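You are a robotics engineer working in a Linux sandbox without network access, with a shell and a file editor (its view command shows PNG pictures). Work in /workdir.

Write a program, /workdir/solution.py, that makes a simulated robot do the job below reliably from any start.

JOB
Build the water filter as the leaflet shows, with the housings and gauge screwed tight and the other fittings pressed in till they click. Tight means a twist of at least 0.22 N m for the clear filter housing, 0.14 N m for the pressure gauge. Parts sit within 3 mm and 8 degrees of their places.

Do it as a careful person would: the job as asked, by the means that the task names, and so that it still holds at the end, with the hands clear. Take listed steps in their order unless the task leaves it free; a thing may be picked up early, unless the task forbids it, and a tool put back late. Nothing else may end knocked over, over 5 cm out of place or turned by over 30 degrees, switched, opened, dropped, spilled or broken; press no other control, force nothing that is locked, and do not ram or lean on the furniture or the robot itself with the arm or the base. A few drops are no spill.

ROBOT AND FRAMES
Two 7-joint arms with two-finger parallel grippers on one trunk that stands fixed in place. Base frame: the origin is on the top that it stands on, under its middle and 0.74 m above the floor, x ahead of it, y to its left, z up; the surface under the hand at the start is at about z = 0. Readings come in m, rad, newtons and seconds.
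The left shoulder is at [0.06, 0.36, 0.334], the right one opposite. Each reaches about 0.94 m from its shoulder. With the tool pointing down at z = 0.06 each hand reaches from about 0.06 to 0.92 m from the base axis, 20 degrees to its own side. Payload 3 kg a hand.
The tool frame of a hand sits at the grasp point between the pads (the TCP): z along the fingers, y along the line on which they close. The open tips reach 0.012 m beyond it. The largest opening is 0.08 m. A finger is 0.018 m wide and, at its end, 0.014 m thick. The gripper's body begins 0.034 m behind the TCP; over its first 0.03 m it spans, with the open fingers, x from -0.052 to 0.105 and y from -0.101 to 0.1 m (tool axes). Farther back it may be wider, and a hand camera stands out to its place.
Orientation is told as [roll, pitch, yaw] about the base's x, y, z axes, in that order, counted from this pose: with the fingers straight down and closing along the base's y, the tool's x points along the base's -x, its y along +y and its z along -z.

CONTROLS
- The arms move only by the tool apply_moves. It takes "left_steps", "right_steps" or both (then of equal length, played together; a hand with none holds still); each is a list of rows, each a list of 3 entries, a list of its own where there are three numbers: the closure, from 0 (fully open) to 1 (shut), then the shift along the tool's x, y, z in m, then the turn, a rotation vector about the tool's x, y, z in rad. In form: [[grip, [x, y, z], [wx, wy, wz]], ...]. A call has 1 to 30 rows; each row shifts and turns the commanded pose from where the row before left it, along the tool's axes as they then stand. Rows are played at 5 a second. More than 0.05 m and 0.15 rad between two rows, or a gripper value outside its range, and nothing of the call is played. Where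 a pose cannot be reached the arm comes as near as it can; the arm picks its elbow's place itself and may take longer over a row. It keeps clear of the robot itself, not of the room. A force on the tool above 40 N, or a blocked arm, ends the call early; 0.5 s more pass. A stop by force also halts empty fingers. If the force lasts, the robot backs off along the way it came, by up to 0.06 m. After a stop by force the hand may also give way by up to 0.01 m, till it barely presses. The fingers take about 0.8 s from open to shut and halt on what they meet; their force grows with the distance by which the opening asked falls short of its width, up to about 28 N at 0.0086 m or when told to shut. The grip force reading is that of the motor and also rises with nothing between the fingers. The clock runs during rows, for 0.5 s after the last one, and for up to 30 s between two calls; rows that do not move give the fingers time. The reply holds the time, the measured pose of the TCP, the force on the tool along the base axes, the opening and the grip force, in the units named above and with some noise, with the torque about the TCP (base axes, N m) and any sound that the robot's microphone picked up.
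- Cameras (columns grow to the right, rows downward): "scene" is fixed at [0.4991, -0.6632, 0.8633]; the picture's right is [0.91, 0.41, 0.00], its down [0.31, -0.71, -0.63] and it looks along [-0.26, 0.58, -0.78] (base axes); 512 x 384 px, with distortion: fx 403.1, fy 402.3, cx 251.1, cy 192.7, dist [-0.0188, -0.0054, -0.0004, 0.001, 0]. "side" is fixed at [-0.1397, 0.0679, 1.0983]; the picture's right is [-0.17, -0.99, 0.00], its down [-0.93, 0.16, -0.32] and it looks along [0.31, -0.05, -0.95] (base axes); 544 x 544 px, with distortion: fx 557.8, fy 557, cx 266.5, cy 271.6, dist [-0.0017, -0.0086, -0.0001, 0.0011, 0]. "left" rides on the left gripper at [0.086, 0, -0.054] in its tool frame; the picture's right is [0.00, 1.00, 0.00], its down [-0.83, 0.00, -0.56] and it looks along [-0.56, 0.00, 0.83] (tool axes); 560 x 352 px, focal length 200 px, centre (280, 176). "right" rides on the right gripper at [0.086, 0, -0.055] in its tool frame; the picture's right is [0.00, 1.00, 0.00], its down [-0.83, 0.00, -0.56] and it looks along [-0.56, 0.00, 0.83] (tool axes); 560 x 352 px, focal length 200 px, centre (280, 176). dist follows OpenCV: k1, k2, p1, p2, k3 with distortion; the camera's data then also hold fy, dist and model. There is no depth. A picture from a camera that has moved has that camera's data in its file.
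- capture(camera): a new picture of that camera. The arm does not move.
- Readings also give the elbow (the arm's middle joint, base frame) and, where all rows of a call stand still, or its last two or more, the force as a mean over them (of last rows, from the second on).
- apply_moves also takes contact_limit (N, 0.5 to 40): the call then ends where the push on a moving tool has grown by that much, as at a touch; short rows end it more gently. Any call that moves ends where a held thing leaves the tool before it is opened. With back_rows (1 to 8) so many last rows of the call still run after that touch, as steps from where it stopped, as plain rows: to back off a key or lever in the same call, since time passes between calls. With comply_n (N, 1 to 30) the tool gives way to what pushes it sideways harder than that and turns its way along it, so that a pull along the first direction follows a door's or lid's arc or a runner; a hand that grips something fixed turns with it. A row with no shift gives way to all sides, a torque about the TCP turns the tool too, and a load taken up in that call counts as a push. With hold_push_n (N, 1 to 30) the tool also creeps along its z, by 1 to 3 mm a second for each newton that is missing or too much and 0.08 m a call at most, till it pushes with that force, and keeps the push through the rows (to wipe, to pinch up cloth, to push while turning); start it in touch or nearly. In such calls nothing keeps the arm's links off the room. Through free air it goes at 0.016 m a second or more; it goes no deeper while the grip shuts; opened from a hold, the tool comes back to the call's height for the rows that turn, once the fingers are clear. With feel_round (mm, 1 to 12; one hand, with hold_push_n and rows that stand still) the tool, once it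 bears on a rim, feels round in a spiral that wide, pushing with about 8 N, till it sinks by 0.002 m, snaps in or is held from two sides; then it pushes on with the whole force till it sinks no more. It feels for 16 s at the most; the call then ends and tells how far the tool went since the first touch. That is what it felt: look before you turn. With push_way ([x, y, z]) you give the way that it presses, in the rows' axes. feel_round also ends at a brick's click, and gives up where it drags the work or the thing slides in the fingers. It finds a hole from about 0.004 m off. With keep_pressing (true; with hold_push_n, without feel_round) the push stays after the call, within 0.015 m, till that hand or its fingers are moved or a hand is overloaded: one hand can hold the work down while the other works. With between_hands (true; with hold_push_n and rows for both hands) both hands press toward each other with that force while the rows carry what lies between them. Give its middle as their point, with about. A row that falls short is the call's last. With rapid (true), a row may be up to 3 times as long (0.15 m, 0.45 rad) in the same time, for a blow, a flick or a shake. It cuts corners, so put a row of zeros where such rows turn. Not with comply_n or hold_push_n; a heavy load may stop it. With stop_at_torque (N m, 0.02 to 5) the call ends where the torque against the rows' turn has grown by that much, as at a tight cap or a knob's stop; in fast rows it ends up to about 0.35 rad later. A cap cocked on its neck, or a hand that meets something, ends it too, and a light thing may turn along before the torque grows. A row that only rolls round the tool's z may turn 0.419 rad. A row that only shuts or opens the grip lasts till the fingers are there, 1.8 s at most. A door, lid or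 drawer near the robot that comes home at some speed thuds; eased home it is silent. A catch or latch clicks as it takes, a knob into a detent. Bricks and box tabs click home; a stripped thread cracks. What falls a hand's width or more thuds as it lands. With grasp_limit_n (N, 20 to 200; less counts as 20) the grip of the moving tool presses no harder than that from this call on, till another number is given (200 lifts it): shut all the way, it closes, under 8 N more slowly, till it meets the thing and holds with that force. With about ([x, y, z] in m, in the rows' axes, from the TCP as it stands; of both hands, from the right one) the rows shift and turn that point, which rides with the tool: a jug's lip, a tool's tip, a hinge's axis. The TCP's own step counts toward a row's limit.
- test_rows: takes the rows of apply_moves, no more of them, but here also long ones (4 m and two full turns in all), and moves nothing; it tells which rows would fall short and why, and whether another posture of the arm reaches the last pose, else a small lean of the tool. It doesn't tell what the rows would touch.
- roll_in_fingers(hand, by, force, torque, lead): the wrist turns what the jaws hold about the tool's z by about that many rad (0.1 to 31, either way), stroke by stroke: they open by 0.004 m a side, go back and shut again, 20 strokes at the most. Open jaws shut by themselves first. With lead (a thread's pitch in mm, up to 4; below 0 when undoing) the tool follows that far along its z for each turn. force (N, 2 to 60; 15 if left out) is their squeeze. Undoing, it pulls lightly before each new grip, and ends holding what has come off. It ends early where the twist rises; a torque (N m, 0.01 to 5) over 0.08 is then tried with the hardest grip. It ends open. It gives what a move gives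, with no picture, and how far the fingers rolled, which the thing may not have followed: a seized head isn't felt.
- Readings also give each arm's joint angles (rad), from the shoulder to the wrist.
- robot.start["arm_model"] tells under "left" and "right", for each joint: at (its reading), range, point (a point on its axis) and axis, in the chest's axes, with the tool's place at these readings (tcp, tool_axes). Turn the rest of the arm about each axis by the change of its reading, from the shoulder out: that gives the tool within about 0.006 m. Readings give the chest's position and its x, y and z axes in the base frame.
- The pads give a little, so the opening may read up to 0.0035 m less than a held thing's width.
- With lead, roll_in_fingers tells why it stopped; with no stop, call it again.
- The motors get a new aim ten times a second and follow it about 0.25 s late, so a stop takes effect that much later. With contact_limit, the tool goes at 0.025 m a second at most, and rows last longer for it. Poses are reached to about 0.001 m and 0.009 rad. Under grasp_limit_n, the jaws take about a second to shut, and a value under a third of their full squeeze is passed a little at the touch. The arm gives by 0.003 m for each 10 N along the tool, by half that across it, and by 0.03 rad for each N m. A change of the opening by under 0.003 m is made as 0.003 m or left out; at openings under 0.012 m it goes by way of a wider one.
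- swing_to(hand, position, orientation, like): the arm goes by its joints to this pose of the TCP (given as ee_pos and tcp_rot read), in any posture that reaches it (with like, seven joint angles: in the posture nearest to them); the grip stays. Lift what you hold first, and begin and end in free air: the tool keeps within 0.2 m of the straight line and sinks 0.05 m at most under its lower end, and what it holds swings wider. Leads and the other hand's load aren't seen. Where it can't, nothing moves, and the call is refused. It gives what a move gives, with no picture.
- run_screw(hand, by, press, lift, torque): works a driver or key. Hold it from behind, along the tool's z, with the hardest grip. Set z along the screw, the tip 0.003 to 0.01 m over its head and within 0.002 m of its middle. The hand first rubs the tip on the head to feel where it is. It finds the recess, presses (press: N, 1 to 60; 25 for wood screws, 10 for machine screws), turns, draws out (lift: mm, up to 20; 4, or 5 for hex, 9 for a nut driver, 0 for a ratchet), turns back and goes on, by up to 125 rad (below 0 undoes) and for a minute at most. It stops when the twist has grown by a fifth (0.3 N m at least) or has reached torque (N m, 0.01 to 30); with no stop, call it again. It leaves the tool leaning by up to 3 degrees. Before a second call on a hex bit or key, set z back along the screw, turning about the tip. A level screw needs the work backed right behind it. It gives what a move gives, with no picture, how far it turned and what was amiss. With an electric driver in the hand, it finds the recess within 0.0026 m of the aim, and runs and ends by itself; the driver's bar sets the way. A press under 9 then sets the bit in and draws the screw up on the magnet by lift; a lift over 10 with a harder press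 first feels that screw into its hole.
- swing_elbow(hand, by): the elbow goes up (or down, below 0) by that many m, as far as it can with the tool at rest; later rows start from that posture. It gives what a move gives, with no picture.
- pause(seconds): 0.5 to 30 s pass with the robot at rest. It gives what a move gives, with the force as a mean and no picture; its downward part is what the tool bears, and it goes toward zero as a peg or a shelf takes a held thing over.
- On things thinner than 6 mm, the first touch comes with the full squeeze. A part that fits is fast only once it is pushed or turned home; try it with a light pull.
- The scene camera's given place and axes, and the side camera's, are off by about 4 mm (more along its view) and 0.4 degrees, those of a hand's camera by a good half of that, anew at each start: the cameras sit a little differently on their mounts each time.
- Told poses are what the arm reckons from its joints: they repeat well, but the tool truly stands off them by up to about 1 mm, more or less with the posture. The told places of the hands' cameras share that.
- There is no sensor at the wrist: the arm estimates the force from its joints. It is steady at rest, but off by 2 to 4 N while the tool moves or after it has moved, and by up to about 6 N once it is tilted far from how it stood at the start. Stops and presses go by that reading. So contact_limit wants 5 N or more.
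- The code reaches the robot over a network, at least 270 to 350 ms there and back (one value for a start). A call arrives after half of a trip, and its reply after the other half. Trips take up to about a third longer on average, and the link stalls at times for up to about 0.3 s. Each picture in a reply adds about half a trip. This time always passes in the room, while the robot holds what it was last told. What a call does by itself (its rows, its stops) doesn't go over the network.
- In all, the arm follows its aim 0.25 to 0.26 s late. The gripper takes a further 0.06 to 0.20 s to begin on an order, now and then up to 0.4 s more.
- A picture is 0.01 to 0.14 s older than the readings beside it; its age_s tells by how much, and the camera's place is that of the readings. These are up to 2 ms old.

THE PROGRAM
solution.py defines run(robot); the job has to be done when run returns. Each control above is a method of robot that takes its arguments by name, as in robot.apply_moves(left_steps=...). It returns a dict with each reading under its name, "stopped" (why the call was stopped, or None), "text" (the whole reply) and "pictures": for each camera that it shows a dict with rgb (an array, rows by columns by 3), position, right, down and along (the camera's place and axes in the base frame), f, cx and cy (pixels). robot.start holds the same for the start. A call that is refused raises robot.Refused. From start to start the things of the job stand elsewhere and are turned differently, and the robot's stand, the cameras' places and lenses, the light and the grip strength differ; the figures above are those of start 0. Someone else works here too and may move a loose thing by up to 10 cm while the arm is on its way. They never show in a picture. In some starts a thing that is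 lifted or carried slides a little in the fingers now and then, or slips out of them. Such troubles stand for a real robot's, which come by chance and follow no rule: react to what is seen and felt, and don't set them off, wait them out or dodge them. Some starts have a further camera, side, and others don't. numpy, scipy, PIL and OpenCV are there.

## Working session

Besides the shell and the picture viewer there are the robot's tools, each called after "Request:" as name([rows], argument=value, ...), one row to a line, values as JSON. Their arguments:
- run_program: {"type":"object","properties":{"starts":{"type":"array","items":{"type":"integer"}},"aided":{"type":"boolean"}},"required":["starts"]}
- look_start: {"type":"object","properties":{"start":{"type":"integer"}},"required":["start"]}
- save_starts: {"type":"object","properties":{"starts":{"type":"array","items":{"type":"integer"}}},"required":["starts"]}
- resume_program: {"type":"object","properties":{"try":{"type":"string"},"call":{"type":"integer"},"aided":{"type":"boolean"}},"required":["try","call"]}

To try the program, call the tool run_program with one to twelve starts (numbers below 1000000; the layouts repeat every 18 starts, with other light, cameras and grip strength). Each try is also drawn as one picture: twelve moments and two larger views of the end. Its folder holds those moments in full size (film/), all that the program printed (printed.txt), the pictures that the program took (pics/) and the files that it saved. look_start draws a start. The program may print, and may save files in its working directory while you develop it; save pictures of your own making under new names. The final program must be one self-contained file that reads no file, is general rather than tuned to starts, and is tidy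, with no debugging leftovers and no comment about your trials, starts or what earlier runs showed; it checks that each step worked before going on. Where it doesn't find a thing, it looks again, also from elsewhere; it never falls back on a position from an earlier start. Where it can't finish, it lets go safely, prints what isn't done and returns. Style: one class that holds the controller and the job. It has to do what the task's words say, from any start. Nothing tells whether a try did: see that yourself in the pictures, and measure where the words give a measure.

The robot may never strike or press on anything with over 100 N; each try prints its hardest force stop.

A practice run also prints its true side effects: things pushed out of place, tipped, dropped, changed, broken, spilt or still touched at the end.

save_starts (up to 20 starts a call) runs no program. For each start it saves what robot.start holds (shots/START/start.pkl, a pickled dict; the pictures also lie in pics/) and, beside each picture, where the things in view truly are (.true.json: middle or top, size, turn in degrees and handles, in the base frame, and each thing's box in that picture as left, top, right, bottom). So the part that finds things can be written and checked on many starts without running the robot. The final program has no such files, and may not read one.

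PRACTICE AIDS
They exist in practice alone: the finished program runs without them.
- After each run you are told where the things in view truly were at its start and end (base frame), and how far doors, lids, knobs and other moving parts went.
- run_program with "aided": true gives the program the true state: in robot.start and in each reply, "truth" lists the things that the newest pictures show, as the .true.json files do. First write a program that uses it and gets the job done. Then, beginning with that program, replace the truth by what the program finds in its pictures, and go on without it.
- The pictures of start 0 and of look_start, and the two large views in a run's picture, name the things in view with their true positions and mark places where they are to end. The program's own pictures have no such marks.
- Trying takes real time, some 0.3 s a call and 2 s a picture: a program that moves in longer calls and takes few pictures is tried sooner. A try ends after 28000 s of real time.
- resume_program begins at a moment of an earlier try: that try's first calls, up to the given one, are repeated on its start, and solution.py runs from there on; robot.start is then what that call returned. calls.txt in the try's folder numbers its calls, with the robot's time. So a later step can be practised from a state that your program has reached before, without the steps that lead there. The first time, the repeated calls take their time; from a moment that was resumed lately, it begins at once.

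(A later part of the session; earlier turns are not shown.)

```bash
cd /workdir && ls . src tools runs view | head -150 && wc -l src/*
```

```text
.:
pics
runs
shots
solution.py
src
start0
tools
view

runs:
002_start3
003_start3
004_start4
005_start0
005_start1
005_start2
005_start3
005_start4
005_start5
005_start6
005_start7
005_start8
006_start10
006_start11
006_start12
006_start13
006_start14
006_start15
006_start16
006_start17
006_start9
007_start7
008_start25
008_start43
008_start61
008_start7
008_start79
009_start0
009_start1
009_start19
009_start25
009_start37
009_start55
009_start7
010_start19
010_start37
010_start55

src:
10_geometry.py
20_models.py
30_vision.py
32_colour.py
34_search.py
40_arm.py

tools:
bad.sh
basic.py
data.py
exp.py
lib.py
m_all.py
m_base.py
m_cal.py
m_pad.py
m_parts.py
m_spout.py
measure.py
mont.py
par.sh
show.py
t.py
t_cal.py
t_find.py
truths.py

view:
a.png
b.png
cal.pkl
found0.pkl
found1.pkl
found10.pkl
found11.pkl
found12.pkl
found13.pkl
found14.pkl
found15.pkl
found16.pkl
found17.pkl
found2.pkl
found3.pkl
found4.pkl
found5.pkl
found6.pkl
found7.pkl
found8.pkl
found9.pkl
scene0.png
scene1.png
side0.png
side1.png
truths.txt
  246 src/10_geometry.py
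   87 src/20_models.py
   93 src/30_vision.py
   76 src/32_colour.py
  304 src/34_search.py
   37 src/40_arm.py
  843 total
```

```bash
cd /workdir && cat src/10_geometry.py src/20_models.py
```

```text
import functools
import itertools
import math
from types import SimpleNamespace as Record

import cv2
import numpy as np
from scipy.spatial.transform import Rotation

MM = 0.001
DEG = math.pi / 180
X, Y, Z = np.eye(3)
DOWN = np.diag([-1.0, 1.0, -1.0])
CORNERS = np.array(list(itertools.product((-1, 1), repeat=3)))


# ------------------------------------------------------------------ poses

def unit(v):
    return np.asarray(v, float) / (np.linalg.norm(v) + 1e-12)


def length(v):
    return float(np.linalg.norm(v))


def wrap(angle):
    return (angle + math.pi) % (2 * math.pi) - math.pi


def turn(vector):
    """The rotation matrix of a rotation vector."""
    return cv2.Rodrigues(np.asarray(vector, float))[0]


def turn_vector(matrix):
    return Rotation.from_matrix(matrix[:3, :3]).as_rotvec()


def turn_onto(a, b):
    """The shortest rotation that takes direction a to direction b."""
    axis = np.cross(a, b)
    if length(axis) < 1e-9:
        axis = 1e-9 * np.cross(a, Y if abs(a[1]) < 0.9 else X)
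    return turn(unit(axis) * math.atan2(length(axis), np.dot(a, b)))


def angle_between(a, b):
    return math.atan2(length(np.cross(a, b)), np.dot(a, b))


def level(azimuth):
    return np.array([math.cos(azimuth), math.sin(azimuth), 0.0])


def azimuth_of(v):
    return math.atan2(v[1], v[0])


def frame(place=(0, 0, 0), axes=np.eye(3)):
    pose = np.eye(4)
    pose[:3, :3], pose[:3, 3] = axes, place
    return pose


def inverse(pose):
    return frame(-pose[:3, 3] @ pose[:3, :3], pose[:3, :3].T)


def carry(pose, points):
    """Points given in a frame, told in the frame's parent."""
    return np.asarray(points) @ pose[:3, :3].T + pose[:3, 3]


def local(pose, points):
    return (np.asarray(points) - pose[:3, 3]) @ pose[:3, :3]


def shifted(pose, by):
    return frame(pose[:3, 3] + by, pose[:3, :3])


def turned(pose, rotation, about):
    return frame(about + rotation @ (pose[:3, 3] - about), rotation @ pose[:3, :3])


def pose_gap(a, b):
    """Distance and angle between two poses."""
    cosine = (np.sum(a[:3, :3] * b[:3, :3]) - 1) / 2
    return length(a[:3, 3] - b[:3, 3]), math.acos(min(1.0, max(-1.0, cosine)))


def between(a, b, step, angle):
    """Evenly spaced poses from a (left out) to b."""
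    shift, spin = b[:3, 3] - a[:3, 3], turn_vector(a[:3, :3].T @ b[:3, :3])
    count = max(1, math.ceil(length(shift) / step - 1e-6), math.ceil(length(spin) / angle - 1e-6))
    return [frame(a[:3, 3] + shift * k / count, a[:3, :3] @ turn(spin * k / count)) for k in range(1, count + 1)]


# ----------------------------------------------------------------- shapes

def rod(start, end, radius, colour=None, bore=0.0, rims="SEse"):
    """A cylinder or tube, sizes in mm. A single number stands for a point on the z axis.

    `rims` names the rims that show as edges: the outer Start and End, the inner start and end.
    """
    start, end = (np.array(p if np.ndim(p) else (0, 0, p), float) * MM for p in (start, end))
    return Record(pose=frame(start, turn_onto(Z, unit(end - start))), height=length(end - start),
                  radius=radius * MM, bore=bore * MM, colour=colour, rims=rims)


def pipe(points, radius, colour):
    return [rod(a, b, radius, colour, rims="") for a, b in zip(points, points[1:])]


def block(low, high, colour=None, within=np.eye(4), edges=True):
    """A box between two corners, in mm."""
    low, high = np.array(low, float) * MM, np.array(high, float) * MM
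    return Record(pose=within @ frame((low + high) / 2), half=np.abs(high - low) / 2, colour=colour, edges=edges)


def make_shape(rods=(), blocks=(), step=3 * MM):
    """A union of rods and blocks, with points every `step` along its sharp edges."""
    def spread(span, least=1):
        count = max(least, int(span / step + 0.37))
        return (np.arange(count)[:, None] + 0.5) / count

    points, tangents, side_rod, side_height = [np.zeros((0, 3))], [np.zeros((0, 3))], [], []
    for index, r in enumerate(rods):
        for rim in r.rims:
            radius, height = r.radius if rim in "SE" else r.bore, r.height if rim in "Ee" else 0
            if radius:
                angles = 2 * math.pi * spread(2 * math.pi * radius, 12)
                points.append(carry(r.pose, radius * (np.cos(angles) * X + np.sin(angles) * Y) + height * Z))
                tangents.append((np.cos(angles) * Y - np.sin(angles) * X) @ r.pose[:3, :3].T)
        heights = r.height * spread(r.height)[:, 0]
        side_rod += [index] * len(heights)
        side_height += list(heights)
    for b in blocks:
        for axis in range(3 * b.edges):
            along, first, second = np.roll(np.eye(3), -axis, 0)
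            for corner in (first + second, first - second, second - first, -first - second):
                line = ((2 * spread(2 * b.half[axis]) - 1) * along + corner) * b.half
                points.append(carry(b.pose, line))
                tangents.append(np.tile(b.pose[:3, axis], (len(line), 1)))
    shape = Record(rods=list(rods), blocks=list(blocks), points=np.vstack(points), tangents=np.vstack(tangents),
                   side_rod=np.array(side_rod, int), side_height=np.array(side_height),
                   start=np.array([r.pose[:3, 3] for r in rods]).reshape(-1, 3),
                   axis=np.array([r.pose[:3, 2] for r in rods]).reshape(-1, 3),
                   height=np.array([r.height for r in rods]), radius=np.array([r.radius for r in rods]),
                   bore=np.array([r.bore for r in rods]))
    ends = np.vstack([shape.start, shape.start + shape.axis * shape.height[:, None]])
    pad = np.tile(shape.radius[:, None] * np.sqrt(np.abs(1 - shape.axis ** 2)), (2, 1))
    extent = np.vstack([ends - pad, ends + pad] + [carry(b.pose, CORNERS * b.half) for b in blocks])
    shape.middle, shape.half = (extent.max(0) + extent.min(0)) / 2, (extent.max(0) - extent.min(0)) / 2
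    shape.reach = length(shape.half)
    return shape


def cast(shape, eye, rays, shrink=0.0):
    """For each ray and solid: how many ray lengths from the eye it is first met (inf for a miss)."""
    hits = []
    with np.errstate(all="ignore"):
        if shape.rods:
            offset = eye - shape.start
            rise, lead = rays @ shape.axis.T, np.sum(offset * shape.axis, 1)
            a = np.sum(rays ** 2, 1)[:, None] - rise ** 2 + 1e-18
            b = rays @ offset.T - rise * lead
            base = b * b - a * (np.sum(offset ** 2, 1) - lead ** 2)
            outer = np.sqrt(base + a * (shape.radius - shrink) * np.abs(shape.radius - shrink))
            inner = np.sqrt(base + a * np.where(shape.bore > 0, shape.bore + shrink, 0) ** 2)
            foot, head = (shrink - lead) / rise, (shape.height - shrink - lead) / rise
            enter = np.maximum((-b - outer) / a, np.minimum(foot, head))
            leave = np.minimum((-b + outer) / a, np.maximum(foot, head))
            enter = np.where(np.abs(enter * a + b) < inner, (inner - b) / a, enter)
            hits.append(np.where((enter < leave) & (leave > 0), enter, np.inf))
        for box in shape.blocks:
            origin, way, half = local(box.pose, eye), rays @ box.pose[:3, :3], box.half - shrink
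            near, far = (-half - origin) / way, (half - origin) / way
            enter, leave = np.minimum(near, far).max(1), np.maximum(near, far).min(1)
            hits.append(np.where((enter < leave) & (leave > 0), enter, np.inf)[:, None])
    return np.hstack(hits)


def outline(shape, eye):
    """Points and tangents of a shape's edges and silhouettes from an eye point, and which of them it shows."""
    points, tangents = shape.points, shape.tangents
    if shape.rods:
        offset = eye - shape.start
        offset = offset - shape.axis * np.sum(offset * shape.axis, 1)[:, None]
        distance = np.linalg.norm(offset, axis=1) + 1e-9
        toward = offset / distance[:, None]
        cosine = np.minimum(1.0, shape.radius / distance)
        front = toward * (shape.radius * cosine * (cosine < 1))[:, None]
        across = np.cross(shape.axis, toward) * (shape.radius * np.sqrt(1 - cosine ** 2))[:, None]
        k = shape.side_rod
        spine = shape.start[k] + shape.axis[k] * shape.side_height[:, None] + front[k]
        points = np.vstack([points, spine + across[k], spine - across[k]])
        tangents = np.vstack([tangents, shape.axis[k], shape.axis[k]])
    return points, tangents, cast(shape, eye, points - eye, 0.15 * MM).min(1) > 1


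def clearance(shape, points):
    """Signed distances to a shape from points in its frame."""
    nearest = np.full(len(points), np.inf)
    if shape.rods:
        rise = points @ shape.axis.T - np.sum(shape.start * shape.axis, 1)
        square = np.sum(points ** 2, 1)[:, None] - 2 * points @ shape.start.T + np.sum(shape.start ** 2, 1)
        aside = np.sqrt(np.abs(square - rise ** 2))
        radial = np.maximum(aside - shape.radius, np.where(shape.bore > 0, shape.bore, -1) - aside)
        axial = np.abs(rise - shape.height / 2) - shape.height / 2
        outside = np.hypot(np.maximum(radial, 0), np.maximum(axial, 0))
        nearest = (outside + np.minimum(np.maximum(radial, axial), 0)).min(1)
    for box in shape.blocks:
        over = np.abs(local(box.pose, points)) - box.half
        outside = np.sqrt(np.sum(np.maximum(over, 0) ** 2, 1))
        nearest = np.minimum(nearest, outside + np.minimum(over.max(1), 0))
    return nearest


def skin(shape, count):
    """About `count` points spread over a shape's open faces, with their normals, areas and colours."""
    faces = []
    for r in shape.rods:
        faces += [(r, 0, 2 * math.pi * r.radius * r.height)]
        faces += [(r, end, math.pi * (r.radius ** 2 - r.bore ** 2)) for end in (-1, 1)]
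    for b in shape.blocks:
        faces += [(b, way, 4 * np.prod(b.half) / abs(b.half @ way)) for way in (X, Y, Z, -X, -Y, -Z)]
    total, rows = sum(area for _, _, area in faces), []
    for index, (solid, way, area) in enumerate(faces):
        number = max(2, round(count * area / total))
        u, v = (np.arange(number)[:, None] + 0.5) / number, (np.arange(number)[:, None] + index / 3) * 0.618034 % 1
        if np.ndim(way):
            first, second = np.roll(way, 1), np.roll(way, 2)
            normals, points = np.tile(way, (number, 1)), (way + (2 * u - 1) * first + (2 * v - 1) * second) * solid.half
        else:
            normals = np.cos(2 * math.pi * v) * X + np.sin(2 * math.pi * v) * Y
            points = normals * solid.radius + u * solid.height * Z
            if way:
                points = normals * np.sqrt(u * solid.radius ** 2 + (1 - u) * solid.bore ** 2)
                normals, points = np.tile(way * Z, (number, 1)), points + (way > 0) * solid.height * Z
        points, normals = carry(solid.pose, points), normals @ solid.pose[:3, :3].T
        bare = clearance(shape, points + 0.2 * MM * normals) > 0
        rows += [(point, normal, area / number, solid.colour) for point, normal in zip(points[bare], normals[bare])]
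    points, normals, areas, colours = zip(*rows)
    return Record(points=np.array(points), normals=np.array(normals), areas=np.array(areas), colours=colours)


# ----------------------------------------------------------------- things

def finger_blocks(opening):
    half = opening / 2 / MM
    steps = ((9, 0, 14, -9, 12), (10, 6, 21, -19, -9), (11, 10, 27, -35, -19))
    return [block((-w, side * (half + inner), top), (w, side * (half + outer), tip))
            for side in (-1, 1) for w, inner, outer, top, tip in steps]


def pad_lines():
    """Edges of the open fingers that their own camera sees."""
    lines = (((8.7, 41.5, 9.83), (8.7, 52.8, 9.83)), ((8.7, 49.28, -5.1), (8.7, 49.28, 7.8)),
             ((8.7, 54.32, -2.5), (8.7, 54.32, 7.8)), ((8.7, 54.32, -3.46), (10.4, 67.05, -26)),
             ((-8, 41.5, -6.6), (-8, 47.8, -6.6)), ((-6, 47.03, -6.6), (6, 47.03, -6.6)))
    return make_shape([rod(*np.multiply(line, (1, side, 1)), 0, rims="") for line in lines for side in (-1, 1)],
                      step=1.5 * MM)


PALM = [block((-19, -102, -60), (19, 102, -34))]
PAD_LINES = pad_lines()

DECK = 34
COLLARS = {"cream": (-86, 24), "black": (0, 24), "green": (86, 24)}
PORTS = {"elbow": (-120, -44), "gauge": (-60, -44), "stopper": (0, -44), "knob": (60, -44), "spout": (120, -44)}
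# Sockets on the parts boards: x, y, top and bore.
SOCKETS = {"grey board": ((-42, -5, 22, 5), (52, -5, 22, 5)), "blue board": ((0, -80, 21, 5), (45, 92, 29, 6.3))}
# Length and radius of the fittings' stems.
STEMS = {"elbow": (12, 4.7), "gauge": (11, 4.5), "stopper": (10.5, 4.3), "spout": (18, 5.9)}


def base_shape():
    rods = []
    for colour, (x, y) in COLLARS.items():
        rods += [rod((x, y, DECK), (x, y, 48.5), 23.9, bore=21.8, rims="S"),
                 rod((x, y, 37), (x, y, 50.7), 22.4, bore=21.8, rims="se"), rod((x, y, 37), (x, y, 56), 6.4),
                 rod((x, y, DECK), (x, y, 36.9), 21.8, colour, rims="")]
    for port, radius, bore, top in (("elbow", 10, 5.1, 47.7), ("gauge", 9, 5.2, 45.5), ("stopper", 9, 4.9, 45.5),
                                    ("knob", 9, 0, 40), ("knob", 3.9, 0, 52.5), ("spout", 11, 6.2, 53.5)):
        rods.append(rod(PORTS[port] + (DECK,), PORTS[port] + (top,), radius, bore=bore, rims="SEe"))
    for z in (3.5, DECK - 3.5):
        rods += pipe([(141.5 * a, 66.5 * b, z) for a, b in ((1, 1), (-1, 1), (-1, -1), (1, -1), (1, 1))], 3.5, None)
    return make_shape(rods, [block((-145, -70, 3.5), (145, 70, DECK - 3.5), "white", edges=False),
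                             block((-141.5, -66.5, 0), (141.5, 66.5, DECK), "white", edges=False)], 4 * MM)


def board_shape(name, colour, rails=()):
    sockets = [rod((x, y, 8), (x, y, top), bore + 3, bore=bore, rims="e") for x, y, top, bore in SOCKETS[name]]
    bars = [block((x - 2, -117.5, 8), (x + 2, -53.5, 15), edges=False) for x in rails]
    return make_shape(sockets, [block((-124.5, -124.5, 0), (124.5, 124.5, 8), colour)] + bars, 6 * MM)


def leaflet_shape():
    front, back = frame((0, -99 * MM, 0), turn(-30 * DEG * X)), frame((0, 96.5 * MM, 0), turn(9.5 * DEG * X))
    return make_shape([], [block((-210.5, 0, 5.5), (210.5, 1, 303), "white", front),
                           block((-200, -1, 0), (200, 0, 265), None, back, edges=False)], 8 * MM)


def spout_shape():
    bend = [(29.8 * (1 - math.cos(a)), 0, 124.1 + 29.8 * math.sin(a)) for a in np.linspace(0, 162 * DEG, 9)]
    tube = pipe([(0, 0, 38)] + bend, 4.55, "steel")
    tube[-1].rims = "E"
    return make_shape(tube + [rod(0, 18, 5.9, "steel", rims="S"), rod(18, 37.5, 9.8, "steel")])


SHAPES = {
    "base": base_shape(),
    "robot": make_shape([rod(0, 75, 48), rod((0, 0, 75), (-120, 0, 1030), 20)]
                        + [rod((60, y, 0), (60, y, 400), 72) for y in (-360, 360)], [block((-125, -32, 75), (62, 32, 102))]),
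    "leaflet": leaflet_shape(),
    "grey board": board_shape("grey board", "grey", [x + side for x in (-84, 0, 84) for side in (-14.5, 14.5)]),
    "blue board": board_shape("blue board", "azure"),
    "ring": make_shape([rod(1, 3, 28.3, "orange", bore=24.8)], step=5 * MM),
    "housing": make_shape([rod(0, 11, 27.3, rims="S"), rod(11, 93, 27.3, "clear", rims="E"),
                           rod(93, 111.3, 15.3, "white", rims="E")], step=4 * MM),
    **{colour: make_shape([rod(0.7, 91.3, 20.1, colour, bore=6.8)]) for colour in COLLARS},
    "stopper": make_shape([rod(0, 10.5, 4.3, "red"), rod(10.5, 25, 7.85, "red")], step=1.5 * MM),
    "knob": make_shape([rod(0, 12, 14.4, "blue", bore=4.5, rims="Ss"), rod(12, 18.5, 14.4, "blue", rims=""),
                        rod(18.5, 20.2, 13.5, "blue", rims="E")], step=2 * MM),
    "gauge": make_shape([rod(0, 12, 4.5, rims="S"), rod(12, 20, 6.5, rims=""), rod(20, 33.5, 20, "black"),
                         rod(33.5, 34, 17.8, "white", rims="E")]),
    "elbow": make_shape([rod(0, 12, 4.7, "white", rims="S"), rod(12, 36.5, 9.1, "white", rims="S"),
                         rod(36.5, 39, 6.5, "white", rims="E"), rod((7, 0, 29), (24.5, 0, 29), 7.6, "white", rims="E"),
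                         rod((24.5, 0, 29), (28, 0, 29), 6.2, "blue", rims="E")], step=2 * MM),
    "spout": spout_shape(),
}
```

```bash
cd /workdir && cat src/30_vision.py src/32_colour.py src/40_arm.py
```

```text
# --------------------------------------------------------- pictures, edges

def camera_pose(view):
    """Where a picture was taken from: the told pose with the camera's found mounting error."""
    return view.told @ view.mount.error


def project(view, points):
    seen = local(camera_pose(view), points)
    return seen[..., :2] / np.maximum(seen[..., 2:], 1e-3) * view.focal + view.centre


def lens_of(view):
    return np.array([[view.focal, 0, view.centre[0]], [0, view.focal, view.centre[1]], [0, 0, 1]])


def sample(image, pixels):
    pixels = np.asarray(pixels, np.float32)
    grid = pixels.reshape(len(pixels), -1, 2)
    values = cv2.remap(image, grid, None, cv2.INTER_LINEAR, borderMode=cv2.BORDER_CONSTANT)
    return values.reshape(pixels.shape[:-1] + image.shape[2:])


def in_sight(view, points, screens=()):
    """Which points lie in the picture, not behind the fingers or the given things."""
    shown = sample(view.free, project(view, points)) > 0.99
    eye = camera_pose(view)[:3, 3]
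    for shape, pose in ((thing.shape, thing.pose) for thing in screens):
        rays, to_middle = points[shown] - eye, carry(pose, shape.middle) - eye
        along = np.clip(rays @ to_middle / np.sum(rays ** 2, 1), 0, 1)
        if len(rays) and np.linalg.norm(rays * along[:, None] - to_middle, axis=1).min() < shape.reach:
            shown[shown] = cast(shape, local(pose, eye), rays @ pose[:3, :3], 0.5 * MM).min(1) > 0.985
    return shown


def trace(view, shape, pose, screens=()):
    """The shown outline of a shape: its points, their pixels, and the outline's normals in the picture."""
    points, tangents, shown = outline(shape, local(pose, camera_pose(view)[:3, 3]))
    points, tangents = carry(pose, points[shown]), tangents[shown] @ pose[:3, :3].T
    if len(points):
        shown = in_sight(view, points, screens)
        points, tangents = points[shown], tangents[shown]
    pixels = project(view, points)
    run = project(view, points + 1e-4 * tangents) - pixels
    return points, pixels, run[:, ::-1] * (1, -1) / (np.linalg.norm(run, axis=1, keepdims=True) + 1e-12)


def find_edges(view, pixels, normals, spread):
    """Offsets in pixels to the likeliest edge along each normal, and how clear that edge is (0 to 1)."""
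    steps = np.arange(-math.ceil(5 * spread) - 3, math.ceil(5 * spread) + 4) * 0.5
    line = pixels[:, None] + steps[None, :, None] * normals[:, None]
    slope_x, slope_y = sample(view.slope_x, line), sample(view.slope_y, line)
    nx, ny = normals[:, None, :1], normals[:, None, 1:]
    across = np.linalg.norm(slope_x * nx + slope_y * ny, axis=2)
    along = np.linalg.norm(slope_y * nx - slope_x * ny, axis=2)
    before, here, after = across[:, :-2], across[:, 1:-1], across[:, 2:]
    faint = sample(view.faint, pixels)[:, None]
    clear = here ** 2 / (here ** 2 + faint ** 2 + 4 * along[:, 1:-1] ** 2) * ((here >= before) & (here > after))
    best = np.argmax(clear * here ** 0.3 * np.exp(-0.5 * (steps[1:-1] / spread) ** 2), axis=1)
    pick = np.arange(len(pixels)), best
    shift = 0.25 * (before[pick] - after[pick]) / np.minimum(before[pick] - 2 * here[pick] + after[pick], -1e-9)
    return steps[1:-1][best] + np.clip(shift, -0.25, 0.25), clear[pick]


def pixel_rates(view, points, normals):
    """How far outline points move along their normals, in pixels, for each metre that they are shifted."""
    camera = camera_pose(view)
    seen = local(camera, points)
    depth = seen[:, 2:]
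    rates = np.hstack([normals, -np.sum(normals * seen[:, :2], 1, keepdims=True) / depth]) * view.focal / depth
    return rates @ camera[:3, :3].T


def make_view(picture, mount, tool, opening):
    """A hand camera's picture with its slopes and the mask of what the gripper leaves free."""
    axes = Rotation.from_matrix(np.column_stack([picture[k] for k in ("right", "down", "along")])).as_matrix()
    rgb = np.asarray(picture["rgb"], np.float32)
    smooth = cv2.GaussianBlur(rgb, (0, 0), 0.7)
    view = Record(told=frame(picture["position"], axes), mount=mount, tool=tool, opening=opening, rgb=smooth,
                  focal=picture["f"], centre=np.array([picture["cx"], picture["cy"]]) - 0.5, maps={},
                  slope_x=cv2.Scharr(smooth, -1, 1, 0) / 32, slope_y=cv2.Scharr(smooth, -1, 0, 1) / 32)
    grain = np.percentile(np.linalg.norm(view.slope_x, axis=2), 30)
    view.faint = (2.0 * grain + 0.3 + 0.012 * cv2.GaussianBlur(rgb.mean(2), (0, 0), 3)).astype(np.float32)
    free = np.ones(rgb.shape[:2], np.uint8)
    for box in finger_blocks(opening) + PALM:
        pixels = project(view, carry(tool @ box.pose, CORNERS * box.half))
        cv2.fillConvexPoly(free, cv2.convexHull(np.clip(pixels, -4000, 4000).astype(np.int32)), 0)
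    free = cv2.erode(free, np.ones((2 * mount.doubt + 1,) * 2, np.uint8))
    free[:3] = free[-3:] = free[:, :3] = free[:, -3:] = 0
    view.free = free.astype(np.float32)
    return view


# ---------------------------------------------------------------- colours

# Mean and spread of warmth (red over blue), greenness and lightness, all as logarithms.
TONES = {
    "wood": ((0.53, 0.06, 0.0), (0.10, 0.035, 0.30)),
    "white": ((0.0, 0.0, 0.55), (0.06, 0.03, 0.38)),
    "cream": ((0.23, 0.07, 0.25), (0.07, 0.03, 0.50)),
    "clear": ((-0.33, 0.02, 0.45), (0.09, 0.03, 0.30)),
    "grey": ((-0.23, -0.01, -0.2), (0.06, 0.03, 0.22)),
    "black": ((-0.17, -0.03, -0.9), (0.14, 0.04, 0.45)),
    "azure": ((-0.55, 0.0, -0.15), (0.10, 0.03, 0.28)),
    "blue": ((-1.1, 0.02, -0.15), (0.22, 0.07, 0.45)),
    "red": ((1.0, -0.47, -0.3), (0.28, 0.13, 0.50)),
    "orange": ((0.97, -0.04, -0.15), (0.17, 0.05, 0.35)),
    "green": ((-0.23, 0.46, -0.1), (0.12, 0.10, 0.50)),
}
TONE_LOW, TONE_STEP, TONE_BINS = np.float32([-1.4, -0.6, -1.3]), np.float32([0.025, 0.0125, 0.1]), (110, 92, 23)


def tone_table():
    """For each colour, how likely a pixel of each tone belongs to it; the last entry is for unseen pixels."""
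    grid = np.indices(TONE_BINS).reshape(3, -1).T * TONE_STEP + TONE_LOW
    odds = {name: (1 + np.sum(((grid - mean) / spread) ** 2, 1) / 12) ** -7.5 / np.prod(spread) ** 0.5
            for name, (mean, spread) in TONES.items()}
    total = sum(odds.values()) + 0.05
    odds["blue"] = odds["blue"] * np.clip(-0.5 - 1.4 * grid[:, 0], 0, 1)
    odds["black"] = odds["black"] + 0.7 * odds["grey"]
    odds["steel"] = odds["white"] + odds["black"] + odds["clear"] + 0.5 * odds["cream"]
    return {name: np.float32(np.append(share / total, 0)) for name, share in odds.items()}


TONE_TABLE = tone_table()
UNSEEN = int(np.prod(TONE_BINS))


def colour_cast(warmth, greenness, weight):
    """The shift of warmth and greenness that best explains the pixels as table, boards and white things."""
    span, step = (np.arange(-40, 41), np.arange(-20, 21)), TONE_STEP[:2]
    counts = np.histogram2d(warmth.ravel() / step[0], greenness.ravel() / step[1], weights=weight.ravel(),
                            bins=(np.arange(-56.5, 57), np.arange(-28.5, 29)))[0]
    grid = np.stack(np.meshgrid(*span, indexing="ij"), -1) * step
    likely = sum(np.exp(-0.5 * np.sum(((grid - TONES[name][0][:2]) / TONES[name][1][:2]) ** 2, -1)) * share
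                 for name, share in (("white", 1), ("wood", 0.6), ("azure", 0.6), ("grey", 0.3)))
    fit = cv2.matchTemplate(np.float32(counts), np.float32(np.log1p(likely / 0.05)), cv2.TM_CCORR)
    return (np.unravel_index(fit.argmax(), fit.shape) - np.array([16, 8])) * step


def tone_map(view):
    """Each pixel's entry in the tone table. Lightness is told against the table top round about."""
    def blurred(image):
        small = cv2.resize(np.float32(image), None, fx=1 / 16, fy=1 / 16, interpolation=cv2.INTER_AREA)
        return cv2.GaussianBlur(small, (0, 0), 4) + 0.01 * small.mean() + 1e-9

    def near(name):
        (warm, green, _), (spread, _, _) = TONES[name]
        return (np.abs(warmth - warm) < 1.4 * spread) & (np.abs(greenness - green) < 0.06)

    red, green, blue = cv2.split(np.log(view.rgb + 2))
    light = (red + green + blue) / 3 - math.log(140)
    warmth, greenness = red - blue + 0.09 * light, green - (red + blue) / 2
    weight = ((view.rgb.max(2) < 245) * (2 - view.free))[::4, ::4]
    cast_warmth, cast_greenness = colour_cast(warmth[::4, ::4], greenness[::4, ::4], weight)
    warmth, greenness = warmth - float(cast_warmth), greenness - float(cast_greenness)
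    known = {name: near(name) * view.free * share for name, share in (("wood", 1), ("azure", 1), ("white", 0.05))}
    usual = blurred(sum(mask * (light - TONES[name][0][2]) for name, mask in known.items()))
    light -= cv2.resize(usual / blurred(sum(known.values())), light.shape[::-1])
    bins = [np.int32((value - low) / step + 0.5)
            for value, low, step in zip((warmth, greenness, light), TONE_LOW, TONE_STEP)]
    return np.where(view.free > 0, np.ravel_multi_index(bins, TONE_BINS, mode="clip"), UNSEEN).astype(np.int32)


def tones_at(view, points):
    pixels = np.int32(project(view, points).clip(0, np.array(view.tones.shape[::-1]) - 1) + 0.5)
    return view.tones[pixels[..., 1], pixels[..., 0]]


# ------------------------------------------------------------- kinematics

def make_chain(model, chest):
    """The fixed steps between an arm's joints, each of which turns about its own z."""
    steps, before = [], inverse(chest)
    for point, axis, at in zip(model["point"], model["axis"], model["at"]):
        joint = frame(point, turn_onto(Z, unit(axis)))
        steps.append(inverse(before) @ joint @ frame(axes=turn(-at * Z)))
        before = joint
    tool = frame(model["tcp"], Rotation.from_matrix(np.transpose(model["tool_axes"])).as_matrix())
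    low, high = np.transpose(model["range"])
    return Record(steps=steps, tip=inverse(before) @ tool, low=low, high=high, shoulder=steps[0][:3, 3])


def joint_frames(chain, postures):
    """For each posture, the frames of the seven joints and of the tool."""
    postures = np.atleast_2d(postures)
    spins = np.tile(np.eye(4), postures.shape + (1, 1))
    spins[..., 0, 0] = spins[..., 1, 1] = np.cos(postures)
    spins[..., 1, 0] = np.sin(postures)
    spins[..., 0, 1] = -spins[..., 1, 0]
    frames = [chain.steps[0] @ spins[:, 0]]
    for k in range(1, 7):
        frames.append(frames[-1] @ chain.steps[k] @ spins[:, k])
    return np.stack(frames + [frames[-1] @ chain.tip], 1)


def jacobians(frames):
    axes = frames[:, :7, :3, 2]
    return np.concatenate([np.cross(axes, frames[:, 7:, :3, 3] - frames[:, :7, :3, 3]), axes], 2).transpose(0, 2, 1)


def pose_errors(poses, goals):
    spin = Rotation.from_matrix(goals[:, :3, :3] @ poses[:, :3, :3].transpose(0, 2, 1)).as_rotvec()
    return np.hstack([goals[:, :3, 3] - poses[:, :3, 3], spin])
```

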